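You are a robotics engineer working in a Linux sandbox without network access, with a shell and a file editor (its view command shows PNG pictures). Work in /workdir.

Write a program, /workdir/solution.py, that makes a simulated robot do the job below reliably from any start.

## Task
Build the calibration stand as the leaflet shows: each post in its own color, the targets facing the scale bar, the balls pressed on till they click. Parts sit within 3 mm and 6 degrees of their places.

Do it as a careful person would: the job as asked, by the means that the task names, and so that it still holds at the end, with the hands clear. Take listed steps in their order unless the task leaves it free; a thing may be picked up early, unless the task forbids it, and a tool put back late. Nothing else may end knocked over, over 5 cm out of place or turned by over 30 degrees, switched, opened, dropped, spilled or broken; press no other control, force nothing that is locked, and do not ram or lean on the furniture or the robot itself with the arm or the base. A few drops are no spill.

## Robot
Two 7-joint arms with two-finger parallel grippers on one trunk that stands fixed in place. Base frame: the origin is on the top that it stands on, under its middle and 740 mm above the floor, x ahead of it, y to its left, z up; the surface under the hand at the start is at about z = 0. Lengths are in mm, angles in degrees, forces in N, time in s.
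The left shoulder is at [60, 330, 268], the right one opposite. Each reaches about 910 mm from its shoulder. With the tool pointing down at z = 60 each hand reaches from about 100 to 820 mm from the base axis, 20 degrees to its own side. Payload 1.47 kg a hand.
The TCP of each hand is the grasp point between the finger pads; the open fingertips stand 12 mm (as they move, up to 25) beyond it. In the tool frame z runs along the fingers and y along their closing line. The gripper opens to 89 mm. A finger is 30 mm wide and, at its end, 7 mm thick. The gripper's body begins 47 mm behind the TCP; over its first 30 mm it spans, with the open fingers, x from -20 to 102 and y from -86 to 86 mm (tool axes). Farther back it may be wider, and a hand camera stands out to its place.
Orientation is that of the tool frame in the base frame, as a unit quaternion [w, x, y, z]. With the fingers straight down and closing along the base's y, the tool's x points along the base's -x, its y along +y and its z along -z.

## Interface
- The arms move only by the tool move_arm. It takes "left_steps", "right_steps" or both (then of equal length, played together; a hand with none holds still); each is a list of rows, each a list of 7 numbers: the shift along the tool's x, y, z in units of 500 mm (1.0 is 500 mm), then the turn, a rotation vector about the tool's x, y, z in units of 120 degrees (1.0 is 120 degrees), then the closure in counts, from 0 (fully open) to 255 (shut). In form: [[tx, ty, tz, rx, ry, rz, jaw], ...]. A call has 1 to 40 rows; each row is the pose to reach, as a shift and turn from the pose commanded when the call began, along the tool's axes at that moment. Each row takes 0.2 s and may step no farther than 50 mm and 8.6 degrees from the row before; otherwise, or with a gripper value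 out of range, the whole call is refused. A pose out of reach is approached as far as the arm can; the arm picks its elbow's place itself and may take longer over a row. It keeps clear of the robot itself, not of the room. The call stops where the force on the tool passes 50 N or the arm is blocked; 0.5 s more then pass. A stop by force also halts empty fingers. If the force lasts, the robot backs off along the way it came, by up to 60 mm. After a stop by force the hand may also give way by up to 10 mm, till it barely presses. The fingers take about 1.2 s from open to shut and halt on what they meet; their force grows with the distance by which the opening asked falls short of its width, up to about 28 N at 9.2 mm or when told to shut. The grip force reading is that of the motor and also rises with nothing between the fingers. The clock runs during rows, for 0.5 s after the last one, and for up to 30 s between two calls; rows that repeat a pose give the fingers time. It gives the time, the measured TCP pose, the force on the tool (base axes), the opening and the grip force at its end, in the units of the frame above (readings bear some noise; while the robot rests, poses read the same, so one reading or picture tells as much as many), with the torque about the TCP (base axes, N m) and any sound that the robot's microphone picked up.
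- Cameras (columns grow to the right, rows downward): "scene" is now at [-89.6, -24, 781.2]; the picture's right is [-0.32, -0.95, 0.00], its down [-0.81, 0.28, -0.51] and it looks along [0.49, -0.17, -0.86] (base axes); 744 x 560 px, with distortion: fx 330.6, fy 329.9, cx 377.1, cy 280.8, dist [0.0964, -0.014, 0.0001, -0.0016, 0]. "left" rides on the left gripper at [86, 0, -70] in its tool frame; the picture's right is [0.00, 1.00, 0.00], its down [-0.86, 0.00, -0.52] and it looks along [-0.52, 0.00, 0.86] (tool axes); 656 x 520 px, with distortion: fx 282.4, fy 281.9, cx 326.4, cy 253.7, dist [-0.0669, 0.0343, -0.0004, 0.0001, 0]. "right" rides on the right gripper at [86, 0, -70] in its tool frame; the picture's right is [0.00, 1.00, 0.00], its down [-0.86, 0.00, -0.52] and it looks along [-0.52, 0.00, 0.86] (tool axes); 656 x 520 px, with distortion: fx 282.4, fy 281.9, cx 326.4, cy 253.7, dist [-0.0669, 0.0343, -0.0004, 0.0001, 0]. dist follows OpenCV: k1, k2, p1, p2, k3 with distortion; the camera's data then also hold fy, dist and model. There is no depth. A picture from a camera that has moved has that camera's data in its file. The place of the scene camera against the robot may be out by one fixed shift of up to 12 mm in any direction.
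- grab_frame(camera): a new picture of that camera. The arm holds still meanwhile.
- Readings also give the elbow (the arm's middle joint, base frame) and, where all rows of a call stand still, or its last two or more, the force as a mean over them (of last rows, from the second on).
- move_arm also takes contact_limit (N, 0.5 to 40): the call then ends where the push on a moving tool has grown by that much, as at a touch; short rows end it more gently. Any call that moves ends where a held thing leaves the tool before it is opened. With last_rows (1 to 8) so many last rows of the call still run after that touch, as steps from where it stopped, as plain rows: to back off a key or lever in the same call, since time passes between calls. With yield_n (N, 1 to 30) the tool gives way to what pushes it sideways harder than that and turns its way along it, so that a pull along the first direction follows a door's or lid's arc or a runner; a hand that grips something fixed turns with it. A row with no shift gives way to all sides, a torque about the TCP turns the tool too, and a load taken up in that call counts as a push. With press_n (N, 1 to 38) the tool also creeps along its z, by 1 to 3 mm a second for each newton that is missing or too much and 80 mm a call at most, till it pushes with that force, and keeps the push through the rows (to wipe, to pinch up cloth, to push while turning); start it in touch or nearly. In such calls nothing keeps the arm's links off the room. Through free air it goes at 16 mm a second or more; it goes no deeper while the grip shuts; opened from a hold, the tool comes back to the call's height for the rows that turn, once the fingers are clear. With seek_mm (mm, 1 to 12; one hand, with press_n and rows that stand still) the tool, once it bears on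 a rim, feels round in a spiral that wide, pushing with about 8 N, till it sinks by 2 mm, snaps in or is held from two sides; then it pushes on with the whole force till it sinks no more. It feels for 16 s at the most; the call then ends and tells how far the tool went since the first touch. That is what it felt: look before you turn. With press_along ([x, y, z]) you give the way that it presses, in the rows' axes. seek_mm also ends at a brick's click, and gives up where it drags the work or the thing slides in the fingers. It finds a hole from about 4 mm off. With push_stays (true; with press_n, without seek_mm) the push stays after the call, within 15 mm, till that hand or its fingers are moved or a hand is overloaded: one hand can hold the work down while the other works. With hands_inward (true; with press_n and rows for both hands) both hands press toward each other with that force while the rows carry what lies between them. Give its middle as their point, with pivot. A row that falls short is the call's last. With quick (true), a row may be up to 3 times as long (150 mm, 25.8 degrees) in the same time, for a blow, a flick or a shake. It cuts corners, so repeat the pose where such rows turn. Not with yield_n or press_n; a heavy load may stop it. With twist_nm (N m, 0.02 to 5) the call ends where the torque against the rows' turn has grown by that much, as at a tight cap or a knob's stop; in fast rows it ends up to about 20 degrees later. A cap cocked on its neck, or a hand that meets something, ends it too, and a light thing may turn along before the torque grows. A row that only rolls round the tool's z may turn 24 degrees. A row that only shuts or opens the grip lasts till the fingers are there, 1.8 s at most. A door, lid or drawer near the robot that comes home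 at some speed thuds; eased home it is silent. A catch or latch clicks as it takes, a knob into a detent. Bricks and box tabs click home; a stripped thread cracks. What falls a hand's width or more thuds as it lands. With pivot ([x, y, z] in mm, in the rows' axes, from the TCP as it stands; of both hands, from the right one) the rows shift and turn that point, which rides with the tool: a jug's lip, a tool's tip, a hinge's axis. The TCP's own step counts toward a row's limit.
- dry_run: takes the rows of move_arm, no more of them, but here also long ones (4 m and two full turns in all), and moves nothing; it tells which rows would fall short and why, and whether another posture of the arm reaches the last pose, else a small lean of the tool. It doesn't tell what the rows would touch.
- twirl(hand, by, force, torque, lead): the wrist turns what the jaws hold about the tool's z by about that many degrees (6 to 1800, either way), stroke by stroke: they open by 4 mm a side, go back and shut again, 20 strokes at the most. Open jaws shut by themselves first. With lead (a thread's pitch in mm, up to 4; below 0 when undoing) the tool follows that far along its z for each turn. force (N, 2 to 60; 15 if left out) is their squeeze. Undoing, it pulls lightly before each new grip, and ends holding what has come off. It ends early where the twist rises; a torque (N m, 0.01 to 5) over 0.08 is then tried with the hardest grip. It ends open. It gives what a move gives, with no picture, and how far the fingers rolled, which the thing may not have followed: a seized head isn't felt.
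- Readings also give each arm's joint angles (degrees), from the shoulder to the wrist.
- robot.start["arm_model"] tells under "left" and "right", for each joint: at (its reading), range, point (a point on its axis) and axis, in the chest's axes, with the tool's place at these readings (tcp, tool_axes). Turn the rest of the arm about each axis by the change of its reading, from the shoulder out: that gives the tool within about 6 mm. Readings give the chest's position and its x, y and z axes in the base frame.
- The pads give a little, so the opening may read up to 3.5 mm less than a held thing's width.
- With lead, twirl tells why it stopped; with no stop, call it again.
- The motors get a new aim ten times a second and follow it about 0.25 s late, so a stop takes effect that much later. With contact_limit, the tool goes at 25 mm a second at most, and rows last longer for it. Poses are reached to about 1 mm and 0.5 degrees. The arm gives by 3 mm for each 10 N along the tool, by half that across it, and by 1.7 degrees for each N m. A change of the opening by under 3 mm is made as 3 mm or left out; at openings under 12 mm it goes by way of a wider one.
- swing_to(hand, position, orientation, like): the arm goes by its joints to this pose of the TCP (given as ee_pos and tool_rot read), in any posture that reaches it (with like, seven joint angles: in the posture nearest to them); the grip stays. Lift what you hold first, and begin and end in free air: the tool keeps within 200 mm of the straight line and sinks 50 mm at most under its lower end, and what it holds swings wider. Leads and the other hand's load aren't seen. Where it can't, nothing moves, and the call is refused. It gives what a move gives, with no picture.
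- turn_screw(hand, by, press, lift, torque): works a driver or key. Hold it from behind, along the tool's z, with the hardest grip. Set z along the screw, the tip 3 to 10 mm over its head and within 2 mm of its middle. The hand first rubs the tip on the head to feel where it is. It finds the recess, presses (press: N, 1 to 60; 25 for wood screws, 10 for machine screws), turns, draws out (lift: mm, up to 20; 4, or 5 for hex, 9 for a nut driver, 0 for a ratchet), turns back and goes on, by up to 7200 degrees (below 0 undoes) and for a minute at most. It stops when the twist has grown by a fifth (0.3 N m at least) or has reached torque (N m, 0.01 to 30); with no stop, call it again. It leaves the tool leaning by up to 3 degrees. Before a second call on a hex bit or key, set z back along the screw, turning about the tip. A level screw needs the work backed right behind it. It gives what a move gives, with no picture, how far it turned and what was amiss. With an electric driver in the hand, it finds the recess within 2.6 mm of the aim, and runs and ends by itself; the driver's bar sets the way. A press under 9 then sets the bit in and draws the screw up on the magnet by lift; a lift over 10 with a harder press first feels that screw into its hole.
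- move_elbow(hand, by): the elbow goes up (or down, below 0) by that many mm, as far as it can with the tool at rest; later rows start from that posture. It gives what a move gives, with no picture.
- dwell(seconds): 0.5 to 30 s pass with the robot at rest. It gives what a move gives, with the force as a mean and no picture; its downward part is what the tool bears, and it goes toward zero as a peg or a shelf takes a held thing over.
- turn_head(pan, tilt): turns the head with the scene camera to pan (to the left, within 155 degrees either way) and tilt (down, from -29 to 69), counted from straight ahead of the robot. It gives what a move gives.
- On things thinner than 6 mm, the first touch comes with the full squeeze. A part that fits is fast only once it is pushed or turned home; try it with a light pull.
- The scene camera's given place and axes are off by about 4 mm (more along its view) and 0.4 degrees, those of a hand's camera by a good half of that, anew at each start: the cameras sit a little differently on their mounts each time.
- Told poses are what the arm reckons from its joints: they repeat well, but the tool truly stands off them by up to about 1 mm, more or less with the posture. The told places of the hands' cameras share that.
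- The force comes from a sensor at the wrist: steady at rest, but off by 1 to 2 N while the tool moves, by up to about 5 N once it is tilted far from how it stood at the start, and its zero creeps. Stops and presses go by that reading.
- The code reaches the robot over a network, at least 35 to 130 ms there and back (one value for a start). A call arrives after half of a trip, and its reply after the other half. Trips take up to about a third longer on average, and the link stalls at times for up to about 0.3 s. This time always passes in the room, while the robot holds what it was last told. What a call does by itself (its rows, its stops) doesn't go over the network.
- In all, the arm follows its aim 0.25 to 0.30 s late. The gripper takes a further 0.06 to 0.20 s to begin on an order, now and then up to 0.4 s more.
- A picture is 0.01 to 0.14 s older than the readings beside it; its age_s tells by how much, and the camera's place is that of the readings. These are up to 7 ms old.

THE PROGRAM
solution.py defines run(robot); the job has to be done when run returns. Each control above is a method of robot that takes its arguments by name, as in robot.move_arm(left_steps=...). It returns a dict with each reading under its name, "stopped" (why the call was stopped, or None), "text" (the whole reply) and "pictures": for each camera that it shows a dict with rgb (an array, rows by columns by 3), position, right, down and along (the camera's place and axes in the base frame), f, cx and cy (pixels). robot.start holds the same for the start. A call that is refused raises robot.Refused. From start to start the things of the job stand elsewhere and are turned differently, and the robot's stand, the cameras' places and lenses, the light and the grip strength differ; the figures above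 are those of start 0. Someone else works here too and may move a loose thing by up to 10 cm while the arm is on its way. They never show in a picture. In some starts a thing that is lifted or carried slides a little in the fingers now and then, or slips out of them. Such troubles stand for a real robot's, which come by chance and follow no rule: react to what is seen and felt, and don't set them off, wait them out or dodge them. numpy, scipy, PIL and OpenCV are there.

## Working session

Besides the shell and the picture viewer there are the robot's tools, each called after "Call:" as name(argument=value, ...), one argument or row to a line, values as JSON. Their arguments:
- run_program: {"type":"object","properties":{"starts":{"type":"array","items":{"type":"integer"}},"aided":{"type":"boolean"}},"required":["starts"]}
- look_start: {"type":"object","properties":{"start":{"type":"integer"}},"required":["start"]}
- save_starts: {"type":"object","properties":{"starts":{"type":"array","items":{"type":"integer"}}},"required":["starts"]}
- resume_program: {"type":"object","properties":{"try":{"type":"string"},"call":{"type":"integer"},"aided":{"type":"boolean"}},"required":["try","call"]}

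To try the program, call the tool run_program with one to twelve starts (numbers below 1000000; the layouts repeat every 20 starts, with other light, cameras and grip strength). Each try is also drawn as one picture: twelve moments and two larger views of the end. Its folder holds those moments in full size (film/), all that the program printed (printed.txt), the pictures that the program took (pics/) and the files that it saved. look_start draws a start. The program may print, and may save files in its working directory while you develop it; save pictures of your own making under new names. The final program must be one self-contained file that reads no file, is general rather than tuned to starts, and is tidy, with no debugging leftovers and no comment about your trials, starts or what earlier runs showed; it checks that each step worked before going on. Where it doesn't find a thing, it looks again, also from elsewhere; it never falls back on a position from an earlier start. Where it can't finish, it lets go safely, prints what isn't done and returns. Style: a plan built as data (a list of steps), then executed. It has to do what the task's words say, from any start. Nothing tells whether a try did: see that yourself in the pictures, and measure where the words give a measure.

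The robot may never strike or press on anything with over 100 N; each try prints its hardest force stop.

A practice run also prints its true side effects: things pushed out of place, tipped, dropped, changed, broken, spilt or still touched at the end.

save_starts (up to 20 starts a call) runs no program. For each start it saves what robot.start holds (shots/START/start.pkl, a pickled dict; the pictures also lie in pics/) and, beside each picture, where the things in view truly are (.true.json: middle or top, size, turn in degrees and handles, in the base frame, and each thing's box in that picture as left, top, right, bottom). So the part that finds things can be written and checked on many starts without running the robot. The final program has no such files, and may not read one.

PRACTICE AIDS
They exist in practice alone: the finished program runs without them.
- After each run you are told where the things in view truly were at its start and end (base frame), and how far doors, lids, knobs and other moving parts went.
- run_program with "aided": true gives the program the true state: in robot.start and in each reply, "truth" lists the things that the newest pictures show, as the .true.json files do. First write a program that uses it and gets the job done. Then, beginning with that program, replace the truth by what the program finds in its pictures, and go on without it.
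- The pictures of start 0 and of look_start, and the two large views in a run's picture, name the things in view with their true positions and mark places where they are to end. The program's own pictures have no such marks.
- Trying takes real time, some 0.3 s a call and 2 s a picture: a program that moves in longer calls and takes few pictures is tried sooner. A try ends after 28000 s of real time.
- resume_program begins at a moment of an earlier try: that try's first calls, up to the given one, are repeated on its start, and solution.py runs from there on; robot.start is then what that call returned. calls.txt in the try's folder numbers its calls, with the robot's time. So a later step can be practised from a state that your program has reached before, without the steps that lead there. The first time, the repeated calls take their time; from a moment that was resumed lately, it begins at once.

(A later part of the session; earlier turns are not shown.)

```bash
cd /workdir && ls && wc -l src/*.py && cat build.sh && cat src/00*.py 2>/dev/null; cat src/10_math.py src/20_parts.py src/25_plan.py
```

```text
build.sh
dev
pics
runs
shots
solution.py
src
start0
v
   202 src/10_math.py
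   135 src/20_parts.py
    42 src/25_plan.py
   121 src/30_vision.py
   109 src/32_fit.py
   167 src/34_find.py
   379 src/40_arm.py
   199 src/50_world.py
   213 src/60_grasp.py
   137 src/65_look.py
   327 src/70_build.py
  2031 total
#!/bin/bash
cd /workdir; cat src/*.py "$@" > solution.py; python3 -c "import ast;ast.parse(open('solution.py').read())" && wc -l solution.py
import functools
import itertools
from dataclasses import dataclass

import cv2
import numpy as np
from scipy.sparse.csgraph import dijkstra
from scipy.spatial.transform import Rotation

X, Y, Z = EYE = np.eye(3)


# ---------------------------------------------------------------- geometry

def unit(v):
    v = np.asarray(v, float)
    return v / np.maximum(norm(v), 1e-12)[..., None]


def norm(v):
    return np.sqrt(np.einsum('...i,...i', v, v))


def turned(vector):
    """Rotation matrix of a rotation vector in degrees."""
    return Rotation.from_rotvec(np.array(vector, float), degrees=True).as_matrix()


def spin(axis, degrees):
    return turned(np.multiply.outer(degrees, unit(axis)))


def turn_of(R):
    return Rotation.from_matrix(R).as_rotvec(degrees=True)


def angle(a, b):
    return np.degrees(np.arccos(np.clip((unit(a) * unit(b)).sum(-1), -1, 1)))


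def onto(a, b):
    """The least turn that takes direction a to direction b."""
    axis = np.cross(a, b)
    return spin(axis if norm(axis) > 1e-9 else np.cross(a, (0.6, 0.8, 0.1)), angle(a, b))


def directions(count):
    """Unit vectors spread evenly over the sphere."""
    z, turn = (np.arange(count) + 0.5) / count * 2 - 1, np.arange(count) * np.pi * (3 - 5 ** 0.5)
    return np.c_[np.sqrt(1 - z * z) * np.cos(turn), np.sqrt(1 - z * z) * np.sin(turn), z]


def heading(v):
    return np.degrees(np.arctan2(v[1], v[0]))


class Pose:
    """A place and an orientation; a @ b chains two of them."""

    def __init__(self, p=(0, 0, 0), R=EYE):
        self.p, self.R = np.array(p, float), np.array(R, float)

    def __matmul__(self, other):
        return Pose(self(other.p), self.R @ other.R)

    def __call__(self, points):
        return np.asarray(points, float) @ self.R.T + self.p

    def inverse(self):
        return Pose(-self.p @ self.R, self.R.T)

    def local(self, points):
        return (np.asarray(points, float) - self.p) @ self.R

    def shifted(self, by):
        return Pose(self.p + by, self.R)

    def nudged(self, step):
        """Shifted by step[:3] and turned by step[3:], both in its own axes."""
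        return self @ Pose(step[:3], turned(step[3:6]))

    def swung(self, R, about):
        """Turned by R, given in the outer frame, about a point."""
        return Pose(about + R @ (self.p - about), R @ self.R)

    def step_to(self, other):
        return np.r_[self.local(other.p), turn_of(self.R.T @ other.R)]


def flat(x, y, z=0.0, yaw=0.0):
    return Pose((x, y, z), spin(Z, yaw))


def pointing(yaw=0.0, pitch=0.0):
    """Tool axes: fingers down, leaned by pitch toward where the camera looks."""
    return spin(Z, yaw) @ spin(Y, 180.0 - pitch)


@dataclass
class Solid:
    """A box, a rod along z or a ball, given by its half sizes."""
    kind: str
    pose: Pose
    half: np.ndarray
    paint: str
    crisp: bool = True

    def moved(self, pose):
        return Solid(self.kind, pose @ self.pose, self.half, self.paint, self.crisp)

    def distance(self, points):
        q = np.abs(self.pose.local(points))
        if self.kind == 'ball':
            return norm(q) - self.half[0]
        if self.kind == 'rod':
            q[..., 0] = q[..., 1] = norm(q[..., :2])
        x, y, z = np.moveaxis(q - self.half, -1, 0)
        outside = np.maximum(x, 0) ** 2 + np.maximum(z, 0) ** 2 + np.maximum(y, 0) ** 2 * (self.kind == 'box')
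        return np.sqrt(outside) + np.minimum(np.maximum(np.maximum(x, y), z), 0)

    def depth(self, eye, rays):
        """How far each unit ray from the eye goes till it enters the solid."""
        o, d = self.pose.local(eye), rays @ self.pose.R
        d = np.where(np.abs(d) < 1e-9, 1e-9, d)
        ends = np.stack([(-self.half - o) / d, (self.half - o) / d])
        near, far = ends.min(0).max(1), ends.max(0).min(1)
        if self.kind != 'box':
            n = 3 if self.kind == 'ball' else 2
            a, b = (d[:, :n] ** 2).sum(1), d[:, :n] @ o[:n]
            square = b * b - a * (o[:n] @ o[:n] - self.half[0] ** 2)
            root = np.sqrt(np.maximum(square, 0))
            near = np.maximum(near, (-b - root) / a)
            far = np.where(square > 0, np.minimum(far, (root - b) / a), -1)
        return np.where((near < far) & (near > 0), near, np.inf)

    def outline(self, eye, gap):
        """Points on the silhouette seen from the eye, and its direction at each."""
        o, h = self.pose.local(eye), self.half
        points, ways = [np.zeros((0, 3))], [np.zeros((0, 3))]

        def line(middle, axis):
            count = int(2 * h[axis] / gap)
            if count:
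                along = ((np.arange(count) + 0.5) / count * 2 - 1) * (h[axis] - 0.3 * gap)
                points.append(middle + np.outer(along, EYE[axis]))
                ways.append(np.tile(EYE[axis], (count, 1)))

        turns = np.linspace(0, 2 * np.pi, max(12, int(2 * np.pi * h[0] / gap)), endpoint=False)
        ring = np.c_[np.cos(turns), np.sin(turns), 0 * turns]
        if self.kind == 'box':
            for axis, s, t in itertools.product(range(3), (-1, 1), (-1, 1)):
                i, j = (axis + 1) % 3, (axis + 2) % 3
                if (s * o[i] > h[i]) != (t * o[j] > h[j]):
                    line(s * h[i] * EYE[i] + t * h[j] * EYE[j], axis)
        elif self.kind == 'rod':
            for s in (-1, 1):
                rim = ring[(ring @ o > h[0]) != (s * o[2] > h[2])]
                points.append(rim * h[0] + s * h[2] * Z)
                ways.append(np.cross(Z, rim))
                if norm(o[:2]) > h[0]:
                    side = heading(o) + s * np.degrees(np.arccos(h[0] / norm(o[:2])))
                    line(spin(Z, side) @ X * h[0], 2)
        else:
            sine, w = min(h[0] / norm(o), 1.0), unit(o)
            u = unit(np.cross(w, EYE[np.argmin(np.abs(w))]))
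            rim = ring @ np.array([u, np.cross(w, u), w])
            points.append(h[0] * (rim * np.sqrt(1 - sine ** 2) + sine * w))
            ways.append(np.cross(w, rim))
        return self.pose(np.vstack(points)), np.vstack(ways) @ self.pose.R.T


def box(x, y, z, paint, crisp=True):
    """A box between the given lower and upper limits."""
    limits = np.array([x, y, z], float)
    return Solid('box', Pose(limits.mean(1)), np.ptp(limits, axis=1) / 2, paint, crisp)


def rod(x, y, z, radius, paint, crisp=True):
    return Solid('rod', Pose((x, y, np.mean(z))), np.array([radius, radius, np.ptp(z) / 2]), paint, crisp)


def sphere(centre, radius, paint):
    return Solid('ball', Pose(centre), np.full(3, float(radius)), paint)


def distance_to(solids, points):
    return np.min([s.distance(points) for s in solids] + [np.full(np.shape(points)[:-1], 1e4)], axis=0)


def cast(solids, eye, rays):
    """Index and depth of the first solid along each ray; -1 where it meets the table."""
    depth = np.where(rays[:, 2] < -1e-3, -eye[2] / np.minimum(rays[:, 2], -1e-3), 1e5)
    index = np.full(len(rays), -1)
    for i, solid in enumerate(solids):
        way = solid.pose.p - eye
        room = way @ way - solid.half @ solid.half
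        near = np.flatnonzero(rays @ way > np.sqrt(room)) if room > 0 else np.arange(len(rays))
        if len(near):
            depths = solid.depth(eye, rays[near])
            first = depths < depth[near]
            index[near[first]], depth[near[first]] = i, depths[first]
    return index, depth


# ---------------------------------------------------------------- the kit

# Colours as they appear once a picture is balanced on the table's wood, with their factors in shade and in light.
PAINTS = {
    'wood': ((200, 165, 105), 0.4, 1.2), 'black': ((36, 38, 39), 0.5, 1.35), 'slate': ((66, 68, 68), 0.55, 1.25),
    'holder': ((60, 61, 59), 0.5, 2.0), 'frame': ((110, 110, 106), 0.35, 1.7), 'gray': ((90, 88, 82), 0.4, 1.6),
    'steel': ((110, 105, 95), 0.2, 2.3), 'alu': ((200, 202, 198), 0.5, 1.3), 'white': ((198, 194, 182), 0.5, 1.3),
    'paper': ((170, 163, 150), 0.55, 1.45), 'ink': ((36, 33, 29), 0.3, 1.8), 'print': ((185, 177, 160), 0.15, 1.3),
    'red': ((100, 16, 15), 0.4, 2.2), 'yellow': ((140, 100, 15), 0.45, 1.7), 'blue': ((20, 48, 80), 0.45, 2.3),
    'orange': ((200, 100, 45), 0.45, 1.3), 'finger': ((40, 37, 32), 0.3, 2.0), 'stripe': ((50, 49, 47), 0.3, 1.6),
}
# Gloss and blur can make a strong colour this much paler.
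FADING = {'red': 0.25, 'blue': 0.2, 'yellow': 0.65}
# Upright faces in these paints take on some of the table's colour.
TINTED, TINT = ('gray', 'paper', 'ink', 'white', 'alu', 'stripe'), np.float32([0, 0.3, 0.12])
PLATE_TOP, SEAT_HEIGHT, RACK_TOP = 16.0, 18.0, 9.0
POST_LENGTHS = {'red': 80.0, 'yellow': 140.0, 'blue': 110.0}
TIP_LENGTH = 10.0
SOCKETS = {'red': (35, 85), 'yellow': (40, 0), 'blue': (35, -85)}
SLOTS = {'left': (-8, 48), 'right': (-8, -48)}
PIN_X, PIN_Y = -48, 70
SOCKET_TOP, SLOT_TOP, PIN_TOP = 40.0, 32.0, 36.0
POST_HOLDERS = [(35, 60), (35, 0), (35, -60)]
TARGET_HOLDERS = [(-35, 40), (-35, -40)]
BALL_RADIUS, BALL_HEIGHT = 19.0, 29.0


def plate_shape():
    shape = [box((-69.7, 69.7), (-114.7, 114.7), (4, PLATE_TOP), 'black')]
    shape += [box((x - 7.4, x + 7.4), (y - 19.4, y + 19.4), (PLATE_TOP, SLOT_TOP), 'frame') for x, y in SLOTS.values()]
    shape += [rod(x, y, (PLATE_TOP, SOCKET_TOP), 13.3, colour) for colour, (x, y) in SOCKETS.items()]
    shape += [box((x - 4, x + 4), (y - 16, y + 16), (SLOT_TOP, SLOT_TOP + 0.1), 'ink', False) for x, y in SLOTS.values()]
    shape += [rod(x, y, (SOCKET_TOP, SOCKET_TOP + 0.1), 8, 'ink', False) for x, y in SOCKETS.values()]
    return shape + [rod(PIN_X, y, (PLATE_TOP, PIN_TOP), 4, 'steel', False) for y in (-PIN_Y, PIN_Y)]


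def rack_shape():
    shape = [box((-59.6, 59.6), (-89.6, 89.6), (1.8, RACK_TOP), 'slate')]
    shape += [box((x - 8, x + 8), (y - 20, y + 20), (RACK_TOP, 20), 'holder', False) for x, y in TARGET_HOLDERS]
    return shape + [rod(x, y, (RACK_TOP, 22), 12, 'holder', False) for x, y in POST_HOLDERS]


def strip_shape():
    shape = [box((-24.6, 24.6), (-94.6, 94.6), (1.8, RACK_TOP), 'slate')]
    return shape + [rod(0, y, (RACK_TOP, 18), 4, 'holder', False) for y in (-65, 0, 65)]


def leaflet_shape():
    """The sheet leans back from its lower edge, which is the origin, onto a prop."""
    sheet = box((0, 2), (-209, 209), (0, 298), 'print').moved(Pose((0, 0, 3), spin(Y, 28.5)))
    prop = box((-2, 0), (-200, 200), (0, 260), 'print', False).moved(Pose((193, 0, 0), spin(Y, -11)))
    return [sheet, prop, box((8, 193), (-209, 209), (0, 3), 'print', False)]


def case_shape():
    return [box((-75, 75), (-100, 100), (0, 66), 'orange')]


def lens_shape():
    return [rod(0, 0, (0, 79), 33, 'ink')]


def bar_shape():
    shape = [box((-85, 85), (-12, 12), (0, 12), 'alu')]
    shape += [box((x - 5, x + 5), (-9, 9), (12, 12.1), 'stripe') for x in range(-50, 51, 20)]
    return shape + [rod(x, 0, (-0.1, 12.1), 4.5, 'ink', False) for x in (-PIN_Y, PIN_Y)]


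def target_shape():
    """The checkered face looks along -x; the origin is the end of the tab."""
    shape = [box((-2.9, 2.9), (-24.6, 24.6), (18.2, 67.8), 'gray'), box((-2.9, 2.9), (-14.8, 14.8), (0, 18.2), 'gray')]
    for i, j in itertools.product((0, 1), (0, 1)):
        shape.append(box((-3.1, -2.9), (23 * i - 23, 23 * i), (20 + 23 * j, 43 + 23 * j), 'ink' if i == j else 'paper'))
    return shape


def post_shape(colour):
    neck = POST_LENGTHS[colour] - TIP_LENGTH
    return [rod(0, 0, (0, neck), 6.85, colour), rod(0, 0, (neck, neck + TIP_LENGTH), 4, 'steel', False)]


def ball_shape():
    """The origin is the sphere's centre; the collar opens along -z."""
    return [sphere((0, 0, 0), BALL_RADIUS, 'white'), rod(0, 0, (0.3 - BALL_HEIGHT, -16.5), 8.7, 'ink')]


# How each kind of part can rest: what is up in its own frame, and the height of its origin above the floor.
TIPPED = spin(Y, 68) @ Z
RESTS = {'bar': [(Z, 0), (-Z, 12), (Y, 12), (-Y, 12), (X, 85), (-X, 85)],
         'target': [(-X, 3), (X, 3), (Z, 0), (Y, 24.6), (-Y, 24.6), (-Z, 67.8)],
         'post': [(X, 7), (Z, 0)], 'ball': [(Z, BALL_HEIGHT), (TIPPED, BALL_RADIUS)]}
ROUND = ('post', 'ball')
# Moves about its middle after which a part looks much the same.
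LOOKALIKES = {'bar': [Pose(shift * X, spin(X, roll)) for roll in (0, 90, 180, 270) for shift in (0, -20, 20)],
              'post': [Pose(), Pose(R=spin(X, 180))],
              'target': [Pose(R=spin(X, roll) @ spin(Z, yaw)) for roll in (0, 90, 180, 270) for yaw in (0, 180)],
              'ball': [Pose()] + [Pose(R=onto(Z, way)) for way in directions(60)]}


class Trouble(Exception):
    """A step did not work out this time."""


@dataclass(eq=False)
class Thing:
    name: str
    kind: str
    shape: list
    pose: Pose = None
    seated: object = None
    lost: bool = True
    probes: tuple = None

    def solids(self, pose=None):
        return [s.moved(pose or self.pose) for s in self.shape]

    @property
    def core(self):
        """The middle of its main solid, in its own frame."""
        return self.shape[0].pose.p

    @property
    def middle(self):
        return self.pose(self.core)

    def lookalikes(self, pose):
        changes = LOOKALIKES.get(self.kind, [Pose(), flat(0, 0, 0, 180)])
        return [pose @ Pose(self.core) @ change @ Pose(-self.core) for change in changes]

    def lose(self, why=''):
        """Takes it that the thing has to be found again; gives the trouble to raise."""
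        self.lost, self.seated = True, None
        return Trouble(why)


# ---------------------------------------------------------------- the plan

@dataclass(eq=False)
class Step:
    """Put a part on its seat, given in the plate's frame, in one of some turns; it is guided over the last depth mm.

    Stages are taken in the leaflet's order; within a stage the order is free.
    """
    stage: int
    title: str
    part: str
    seat: Pose
    depth: float
    turns: tuple = (0,)
    onto: str = None

    @property
    def lift(self):
        """How high above its seat the part arrives."""
        return self.depth + 50

    def goals(self, plate):
        return [plate.pose @ self.seat @ flat(0, 0, 0, turn) for turn in self.turns]

    def offset(self, part, pose, plate):
        """How far a pose of the part is off the seat: the shift of its middle, and its turn."""
        goal = min(self.goals(plate), key=lambda goal: norm(goal.step_to(pose)[3:]))
        turn = angle(pose.R[:, 2], Z) if part.kind in ROUND else norm(goal.step_to(pose)[3:])
        return pose(part.core) - goal(part.core), turn


ANY_TURN = tuple(range(0, 360, 15))
PLAN = [Step(1, 'scale bar on its pins', 'scale bar', flat(PIN_X, 0, SEAT_HEIGHT, 90), PIN_TOP - SEAT_HEIGHT, (0, 180))]
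PLAN += [Step(2, f'target in the {side} slot, facing the bar', 'target', flat(*SLOTS[side], SEAT_HEIGHT),
              SLOT_TOP - SEAT_HEIGHT) for side in ('right', 'left')]
PLAN += [Step(3, f'{colour} post in its socket', f'{colour} post', flat(*SOCKETS[colour], SEAT_HEIGHT),
              SOCKET_TOP - SEAT_HEIGHT, ANY_TURN) for colour in ('yellow', 'blue', 'red')]
PLAN += [Step(4, f'ball pressed on the {colour} post', 'ball',
              flat(*SOCKETS[colour], SEAT_HEIGHT + POST_LENGTHS[colour] - TIP_LENGTH + BALL_HEIGHT),
              TIP_LENGTH, ANY_TURN, onto=f'{colour} post') for colour in ('red', 'blue', 'yellow')]
```

```bash
cd /workdir && cat src/30_vision.py src/32_fit.py src/34_find.py
```

```text
# ---------------------------------------------------------------- pictures

# How far a camera may sit off its given place, and a single view off that; last, an outline's bloom in pixels.
CAMERA_SPREAD = (2.0, 2.0, 4.0, 0.3, 0.3, 0.3)
VIEW_SPREAD = (0.5, 0.5, 0.5, 0.06, 0.06, 0.06, 0.25)
ARM_FOOT = [rod(0, 0, (0, 12), 67, 'white'), box((-92, -30), (-33, 33), (8, 70), 'white')]


def tone(rgb):
    """Brightness and two colour contrasts, scaled so that a distance of 1 is a plain difference."""
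    rgb = np.asarray(rgb, np.float32)
    total = rgb.sum(-1) + 45
    return np.stack([np.log(total), 5 * (rgb[..., 0] - rgb[..., 2]) / total,
                     5 * (rgb[..., 0] - rgb[..., 1]) / total], -1)


def unlikeness(rgb, paint):
    """How far colours are from a paint, in whatever light it may lie."""
    colour, shade, light = PAINTS[paint]
    seen, due = tone(rgb), tone(np.clip(rgb.sum(-1) / sum(colour), shade, light)[..., None] * np.float32(colour))
    if paint in FADING:
        strength = (seen * due)[..., 1:].sum(-1) / (due * due)[..., 1:].sum(-1)
        due[..., 1:] *= np.clip(strength, FADING[paint], 1.2)[..., None]
    if paint in TINTED:
        due += np.clip((seen - due) @ TINT / (TINT @ TINT), 0, 1)[..., None] * TINT
    return norm((seen - due) * np.float32([1.4, 1, 1]))


def finger_solids(opening):
    tip, half = fingertip(opening), opening / 2
    return [box((-15.5, 15.5), sorted((side * half, side * (half + 8))), (tip - 40, tip), 'finger', False)
            for side in (-1, 1)]


class View:
    """A hand camera's picture, balanced on the table's colour, with the robot's own parts marked."""

    def __init__(self, picture, arm):
        self.arm = arm
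        self.told = arm.pose @ arm.mount
        self.focal = np.array([picture['f'], picture.get('fy', picture['f'])])
        self.centre = np.array([picture['cx'], picture['cy']])
        self.lens = np.array(picture.get('dist', np.zeros(5)), float)
        self.rgb = picture['rgb'].astype(np.float32)
        self.tool, self.opening = arm.pose, arm.opening
        self.fingers = finger_solids(arm.opening)
        self.robot_range = self.trace_robot()
        self.balance()

    @property
    def pose(self):
        return self.told.nudged(self.arm.camera_error)

    def trace_robot(self):
        """For each pixel, how far away the robot is in it; this hand's fingertips are left out."""
        tip, half, pose = fingertip(self.opening), self.opening / 2, self.pose
        hand = [box((-20, 28), (-50, 50), (-60, -43), 'white')]
        hand += [box((-17, 17), sorted((side * (half + 2), side * (half + 24))), (tip - 62, tip - 34), 'finger')
                 for side in (-1, 1)]
        hand += [box((-10, 10), sorted((side * (half + 10), side * (half + 43))), (tip - 85, tip - 46), 'finger')
                 for side in (-1, 1)]
        solids = [s.moved(self.tool) for s in hand] + HEAD_POLE
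        for arm in (self.arm, self.arm.other):
            centres, radii = arm.body()
            count = (arm.chain.links <= 4).sum() if arm is self.arm else len(radii)
            solids += [sphere(c, r + 6, 'white') for c, r in zip(centres[:count], radii) if c[2] > r]
            foot = Pose(arm.chain.shoulder * [1, 1, 0])
            solids += [s.moved(foot) for s in ARM_FOOT]
        ranges = np.full(self.rgb.shape[:2], np.inf, np.float32)
        for solid in sorted(solids, key=lambda s: -s.distance(pose.p)):
            points = solid.outline(pose.p, max(2.0, solid.half.max() / 12))[0]
            points = points[unit(pose.local(points))[:, 2] > 0.3]
            if len(points) > 2:
                hull = cv2.convexHull(np.round(self.pixels(points, pose)).astype(np.int32))
                cv2.fillConvexPoly(ranges, hull, float(solid.distance(pose.p)))
        return ranges

    def balance(self):
        uv = np.mgrid[4:self.rgb.shape[1]:8, 4:self.rgb.shape[0]:8].reshape(2, -1).T
        colours = self.rgb[uv[:, 1], uv[:, 0]]
        wooden = (self.rays(uv)[:, 2] < -0.2) & np.isinf(self.robot_range[uv[:, 1], uv[:, 0]])
        wooden &= colours[:, 0] > 1.25 * colours[:, 2]
        if wooden.sum() > 100:
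            colours = colours[wooden]
            colours = colours[colours.sum(1) > 0.6 * np.percentile(colours.sum(1), 80)]
            self.rgb *= np.float32(PAINTS['wood'][0]) / np.maximum(np.median(colours, 0), 1)

    def pixels(self, points, pose=None):
        q = (pose or self.pose).local(points)
        depth = np.maximum(q[..., 2], 0.25 * norm(q))
        x, y = q[..., 0] / depth, q[..., 1] / depth
        k1, k2, p1, p2, k3 = self.lens
        r2 = x * x + y * y
        near = np.minimum(r2, 2.5)
        gain = 1 + near * (k1 + near * (k2 + near * k3))
        return self.centre + self.focal * np.stack([x * gain + 2 * p1 * x * y + p2 * (r2 + 2 * x * x),
                                                    y * gain + 2 * p2 * x * y + p1 * (r2 + 2 * y * y)], -1)

    def rays(self, uv):
        matrix = np.array([[self.focal[0], 0, self.centre[0]], [0, self.focal[1], self.centre[1]], [0, 0, 1]])
        flat_uv = cv2.undistortPoints(np.asarray(uv, float).reshape(-1, 1, 2), matrix, self.lens).reshape(-1, 2)
        return unit(np.c_[flat_uv, np.ones(len(flat_uv))] @ self.pose.R.T)

    def shows(self, points, border=4):
        """Whether points are in the picture and not behind the robot."""
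        height, width = self.robot_range.shape
        u, v = np.moveaxis(np.round(self.pixels(points)).astype(int), -1, 0)
        inside = (u >= border) & (u < width - border) & (v >= border) & (v < height - border)
        return inside & (norm(points - self.pose.p) < self.robot_range[v * inside, u * inside])

    def sees(self, point):
        """Whether a point lies well within the picture and clear of the fingers too."""
        way = self.tool.local(point) - self.tool.local(self.pose.p)
        return self.shows(point, 15) and all(
            s.depth(self.tool.local(self.pose.p), unit(way)[None])[0] > norm(way) for s in self.fingers)

    def sample(self, uv):
        uv = uv.astype(np.float32)
        return cv2.remap(self.rgb, uv[..., 0], uv[..., 1], cv2.INTER_LINEAR, borderMode=cv2.BORDER_REPLICATE)


# ---------------------------------------------------------------- fitting shapes to pictures

def paints_of(solids):
    return np.array([PAINTS[s.paint][0] for s in solids] + [PAINTS['wood'][0]], np.float32)


def find_edges(view, own, others, reach):
    """Samples the outlines of the own solids and seeks the true edge within reach (mm) of each sample.

    Gives the samples, their outward normals in the picture, the offsets in pixels and how plain each edge is.
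    """
    eye = view.pose.p
    scale = view.focal[0] / norm(own[0].pose.p - eye)
    solids = own + others + [s.moved(view.tool) for s in view.fingers]
    traced = [s.outline(eye, 2.5 / scale) if s.crisp else (np.zeros((0, 3)),) * 2 for s in own]
    owner = np.repeat(np.arange(len(own)), [len(t[0]) for t in traced])
    points, ways = (np.vstack(column) for column in zip(*traced))
    uv = view.pixels(points)
    tangent = unit(view.pixels(points + 0.1 * ways) - uv)
    keep = view.shows(points)
    points, uv, tangent, owner = points[keep], uv[keep], tangent[keep], owner[keep]
    if not len(points):
        return None
    normal = tangent[:, ::-1] * [1, -1]
    probes = uv + np.array([-1.6, -0.3, 0.3, 1.6])[:, None, None] * normal
    hits = cast(solids, eye, view.rays(probes))[0].reshape(4, -1)
    side = (hits[1] == owner) * 1.0 - (hits[2] == owner)
    paints = paints_of(solids)
    contrast = paints[hits[2]] - paints[hits[1]]
    keep = (side != 0) & (hits[0] == hits[1]) & (hits[2] == hits[3]) & (norm(contrast) > 25)
    keep &= cast(solids, eye, unit(points - eye))[1] > norm(points - eye) - 4
    keep &= ~np.array([s.paint == 'finger' for s in solids] + [False])[hits].any(0)
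    if not keep.any():
        return None
    points, uv, tangent = points[keep], uv[keep], tangent[keep]
    normal, contrast = (a[keep] * side[keep, None] for a in (normal, contrast))
    span = np.clip(reach * scale, 1.5, 40)
    steps = np.arange(-span - 1.5, span + 1.51, 0.5)
    line = uv[:, None] + steps[:, None] * normal[:, None]
    profile = sum(view.sample(line + a * tangent[:, None]) for a in (-0.8, 0, 0.8)) / 3
    change, steps = profile[:, 4:] - profile[:, :-4], steps[2:-2]
    rise = np.maximum((change * unit(contrast)[:, None]).sum(-1), 0.6 * norm(change))
    rise = rise / np.clip(norm(contrast), 50, 80)[:, None]
    peaks = (rise[:, 1:-1] >= rise[:, :-2]) & (rise[:, 1:-1] >= rise[:, 2:])
    best = 1 + (np.minimum(rise[:, 1:-1], 0.6) * peaks / (1 + (steps[1:-1] / span) ** 2)).argmax(1)
    before, top, after = (rise[np.arange(len(best)), best + k] for k in (-1, 0, 1))
    offset = steps[best] + 0.25 * np.clip((before - after) / np.minimum(before - 2 * top + after, -1e-6), -1, 1)
    plain = np.clip((top - 0.08) / 0.3, 0, 1) * peaks[np.arange(len(best)), best - 1]
    return points, normal, offset, plain


@dataclass
class Match:
    """A fitted pose, the number of outline samples in sight, and the share of them that lie on an edge."""
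    pose: Pose
    seen: int = 0
    share: float = 0.0

    @property
    def support(self):
        """How many more samples lie on an edge than off."""
        return self.seen * (2 * self.share - 1)


def fit(thing, views, others, spread, reaches=(6, 4, 2.5, 1.5, 1), pose=None, frame=None, calibrate=False):
    """Moves a thing's outlines onto the edges in some views.

    spread tells how far it may be off, as shifts and turns in the frame (by default upright, at its middle).
    With calibrate the error of the camera, which is the same in all these views, is worked out as well.
    """
    pose = pose or thing.pose
    frame = frame or Pose(pose(thing.core))
    inside, arm = frame.inverse() @ pose, views[0].arm
    spreads = np.r_[spread, CAMERA_SPREAD if calibrate else np.full(6, 1e-4), np.tile(VIEW_SPREAD, len(views))]
    if len(views) == 1:
        spreads[12:18] = 1e-4
    state, match = np.r_[np.zeros(6), arm.camera_error * calibrate, np.zeros(7 * len(views))], Match(pose)
    for reach in reaches:
        moved, blocks = frame.nudged(state), []
        for i, view in enumerate(views):
            found = find_edges(view, thing.solids(moved @ inside), others, reach)
            if found is None:
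                continue
            points, normal, offset, plain = found
            uv, own = view.pixels(points), slice(12 + 7 * i, 19 + 7 * i)
            slope = np.stack([((view.pixels(points + 0.05 * axis) - uv) * normal).sum(1) / 0.05 for axis in EYE], 1)
            effect = np.zeros((len(points), len(state)))
            for columns, about, sign in ((slice(0, 6), moved, 1), (slice(6, 12), view.pose, -1)):
                along = sign * slope @ about.R
                effect[:, columns] = np.c_[along, np.radians(np.cross(about.local(points), along))]
            effect[:, own] = np.c_[effect[:, 6:12], np.ones(len(points))]
            blocks.append((effect, offset - effect[:, own] @ state[own], plain,
                           np.full(len(points), min(1, 150 / len(points))), reach * norm(slope)))
        if not blocks:
            return Match(pose)
        effect, offset, plain, thinning, span = (np.concatenate(column) for column in zip(*blocks))
        step = np.zeros(len(state))
        for width in (1.0, 0.6, 0.4, 0.3, 0.25):
            weight = plain * thinning / (1 + ((offset - effect @ step) / np.maximum(width * span, 0.5)) ** 2) ** 2
            weighted = effect.T * weight / 0.7 ** 2
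            step = np.linalg.solve(weighted @ effect + np.diag(spreads ** -2.0), weighted @ offset - state / spreads ** 2)
        state += step
        if calibrate:
            arm.camera_error = state[6:12].copy()
        on_edge = (np.abs(offset - effect @ step) < 1.2) & (plain > 0.15)
        match = Match(frame.nudged(state) @ inside, len(offset), on_edge.mean())
    return match


# ---------------------------------------------------------------- finding things anywhere

PAINT_NAMES = list(PAINTS)
BACKDROP = len(PAINT_NAMES)
OUTLOOKS = directions(90)


class Evidence:
    """Where a view shows a paint that the known things don't account for. It works at half the resolution."""

    def __init__(self, view, solids, table):
        self.view, self.pose = view, view.pose
        height, width = self.size = tuple(n // 2 for n in view.rgb.shape[:2])
        self.rgb = cv2.resize(view.rgb[:2 * height, :2 * width], (width, height), interpolation=cv2.INTER_AREA)
        self.rays = view.rays(np.mgrid[:height, :width][::-1].reshape(2, -1).T * 2 + 0.5)
        self.depth = cast([], self.pose.p, self.rays)[1].reshape(self.size)
        self.blind = table.distance(self.pose.p + self.rays * self.depth.reshape(-1, 1)).reshape(self.size) > 1
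        self.unlike = {'wood': unlikeness(self.rgb, 'wood')}
        self.oddness = np.minimum(self.unlike['wood'], 0.6)
        self.add(solids + [s.moved(view.tool) for s in view.fingers])

    def unlike_paint(self, paint):
        if paint not in self.unlike:
            self.unlike[paint] = unlikeness(self.rgb, paint)
        return self.unlike[paint]

    def add(self, solids):
        """Takes more solids as known."""
        index, depth = (a.reshape(self.size) for a in cast(solids, self.pose.p, self.rays))
        front = (index >= 0) & (depth < self.depth)
        self.depth = np.where(front, depth, self.depth)
        self.blind &= ~front
        for paint in {solids[i].paint for i in np.unique(index[front])}:
            area = front & np.isin(index, [i for i, s in enumerate(solids) if s.paint == paint])
            area = cv2.dilate(area.astype(np.uint8), np.ones((3, 3))) > 0
            self.oddness[area] = np.minimum(self.oddness, self.unlike_paint(paint))[area]
            self.blind |= area & (paint in ('print', 'finger'))
        robot = np.isfinite(self.view.robot_range[:2 * self.size[0]:2, :2 * self.size[1]:2])
        self.reach = np.where(self.blind | robot, 0, self.depth + 5)
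        self.maps, self.ready = np.zeros((BACKDROP + 1, *self.size), np.float32), {BACKDROP}
        self.maps[BACKDROP] = np.clip((0.35 - self.oddness) / 0.2, -1, 1)

    def vote_maps(self, paints):
        """For each paint and pixel, how much the pixel speaks for the paint, from -1 to 1."""
        for paint in set(np.unique(paints)) - self.ready:
            self.maps[paint] = np.clip((self.oddness - self.unlike_paint(PAINT_NAMES[paint])) / 0.35, -1, 1)
            self.ready.add(paint)
        return self.maps

    def votes(self, points, paints):
        """For each point, its pixel's vote for a paint, and whether it is in sight."""
        u, v = np.moveaxis(np.floor(self.view.pixels(points, self.pose) / 2 + 0.25).astype(int), -1, 0)
        seen = (u >= 0) & (u < self.size[1]) & (v >= 0) & (v < self.size[0])
        u, v = u * seen, v * seen
        seen &= norm(points - self.pose.p) < self.reach[v, u]
        return self.vote_maps(paints)[paints, v, u] * seen, seen

    def gain(self, solids):
        """The votes of all pixels that some solids would cover: their balance, and their total either way."""
        way = solids[0].pose.p - self.pose.p
        radius = max(norm(s.pose.p - solids[0].pose.p) + norm(s.half) for s in solids)
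        near = np.flatnonzero(self.rays @ way > np.sqrt(max(way @ way - radius ** 2, 0)))
        index, depth = cast(solids, self.pose.p, self.rays[near])
        seen = (index >= 0) & (depth < self.reach.ravel()[near])
        paints = np.array([PAINT_NAMES.index(s.paint) for s in solids])[index[seen]]
        votes = self.vote_maps(paints).reshape(BACKDROP + 1, -1)[paints, near[seen]]
        return np.array([votes.sum(), np.abs(votes).sum()])


def find_table(views):
    """The table top: the box round the largest patch that looks like wood in most views."""
    xs, ys = np.arange(-400, 1300, 10.0), np.arange(-1300, 1300, 10.0)
    grid = np.stack(np.meshgrid(xs, ys, [0.0], indexing='ij'), -1)[:, :, 0]
    votes = sum(view.shows(grid) * np.where(unlikeness(view.sample(view.pixels(grid)), 'wood') < 0.3, 1, -0.7)
                for view in views)
    _, labels = cv2.connectedComponents(cv2.morphologyEx((votes > 0).astype(np.uint8), cv2.MORPH_OPEN, np.ones((3, 3))))
    patch = labels == 1 + np.bincount(labels.ravel(), minlength=2)[1:].argmax()
    limits = [axis[counts >= 0.4 * counts.max()][[0, -1]] for axis, counts in ((xs, patch.sum(1)), (ys, patch.sum(0)))]
    return box(*limits, (-40, 0), 'wood')


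def make_probes(shape, count=64):
    """For each outlook on a shape: points spread over its paints and just beside it, and the paint due at each."""
    random, lift = np.random.default_rng(0), Pose((0, 0, 1e4))
    solids, margin = [s.moved(lift) for s in shape], 5 + shape[0].half.max() / 15
    cloud = np.vstack([s.pose(random.uniform(-1, 1, (300 + 1500 * (s is solids[0]), 3)) * (s.half + margin))
                       for s in solids])
    gaps = distance_to(solids, cloud)
    cloud, gaps = cloud[gaps < margin], gaps[gaps < margin]
    codes = np.array([PAINT_NAMES.index(s.paint) for s in solids] + [BACKDROP])
    points, paints = [], []
    for outlook in OUTLOOKS:
        eye = solids[0].pose.p + 900 * outlook
        rays = unit(cloud - eye)
        index, depth = cast(solids, eye, rays)
        due = codes[index]
        spots = np.where(index[:, None] < 0, cloud, eye + rays * depth[:, None])
        chance = np.where(index < 0, 0, np.bincount(due)[due] ** -0.5)
        beside = (index < 0) * (gaps / margin) ** 2
        chance = 0.72 * chance / chance.sum() + 0.28 * beside / beside.sum()
        order = np.argsort(due, kind='stable')
        chosen = order[np.searchsorted(np.cumsum(chance[order]), (np.arange(count) + 0.5) / count)]
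        points.append(lift.local(spots[chosen]))
        paints.append(due[chosen])
    return np.array(points), np.array(paints)


def likeness(thing, R, middles, evidence):
    """How well the views bear out each of many poses of a thing, given by axes and middle; 1 is the best."""
    if thing.probes is None:
        thing.probes = make_probes(thing.shape)
    points, paints = thing.probes
    total, seen = 0.0, 0.0
    for item in evidence:
        outlook = (np.einsum('nij,ni->nj', R, item.pose.p - middles) @ OUTLOOKS.T).argmax(1)
        spots = (points[outlook] - thing.core) @ R.transpose(0, 2, 1) + middles[:, None]
        votes, shown = item.votes(spots, paints[outlook])
        total, seen = total + votes.mean(1), seen + shown.mean(1)
    return total / (seen + 0.1 + 0.05 * len(evidence))


def rough_poses(thing, evidence, window, random, count=4):
    """The likeliest poses of a thing in a window of the table, by random search on the paints alone."""
    size, loose = thing.shape[0].half.max(), thing.kind in RESTS
    gap = 8 if loose else 15
    heights = np.arange(3.0, 62, gap) if loose else [thing.core[2]]
    grid = np.stack(np.meshgrid(np.arange(*window[0], gap), np.arange(*window[1], gap), heights), -1).reshape(-1, 3)
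    codes = np.array([[PAINT_NAMES.index(paint)] for paint in sorted({s.paint for s in thing.shape if s.crisp})])
    votes = [item.votes(grid, codes) for item in evidence]
    chance = sum(v.max(0) for v, _ in votes) / (sum(seen for _, seen in votes) + 0.5)
    chance = np.maximum(chance - 0.1, 1e-4) ** 3
    tilts = np.array([onto(up, Z) for up, _ in RESTS.get(thing.kind, [(Z, 0)])])
    middles = grid[random.choice(len(grid), 3000, p=chance / chance.sum())]
    R = spin(Z, random.uniform(0, 360, 3000)) @ tilts[random.integers(len(tilts), size=3000)]
    scores = likeness(thing, R, middles, evidence)

    def leaders(count):
        chosen = []
        for i in np.argsort(-scores):
            near = norm(middles[chosen] - middles[i]) < 0.5 * size + 10
            if len(chosen) == count:
                break
            if not (near & (np.abs(R[chosen] - R[i]).max((1, 2)) < 0.5)).any() and near.sum() < count / 4:
                chosen.append(i)
        return R[chosen], middles[chosen], scores[chosen]

    for kept, scale in zip((60, 60, 40, 40, 30, 20, 20, 15, 12, 12), np.geomspace(1, 0.12, 10)):
        R, middles, scores = leaders(kept)
        broods = (len(scores), 1000 // len(scores))
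        width = scale * random.uniform(0.1, 1, (*broods, 1))
        shifts = random.normal(size=(*broods, 3)) * width * (6 + 0.25 * size) * [1, 1, 0.4 * loose]
        turns = random.normal(size=(*broods, 3)) * width * (30 + 600 / size) * [0.6 * loose, 0.6 * loose, 1]
        shifts[:, 0] = turns[:, 0] = 0
        R, middles = turned(turns.reshape(-1, 3)).reshape(*broods, 3, 3) @ R[:, None], middles[:, None] + shifts
        middles[..., 2] = np.maximum(middles[..., 2], heights[0])
        scores = likeness(thing, R.reshape(-1, 3, 3), middles.reshape(-1, 3), evidence).reshape(broods)
        best = np.arange(len(scores)), scores.argmax(1)
        R, middles, scores = R[best], middles[best], scores[best]
    return [Pose(at - axes @ thing.core, axes) for axes, at, score in zip(*leaders(count))
            if score > 0.5 * scores.max() > 0.05]


def best_views(views, point, count=6):
    """The nearest of the views that show a point."""
    return sorted((v for v in views if v.sees(point)), key=lambda v: norm(v.pose.p - point))[:count]
```

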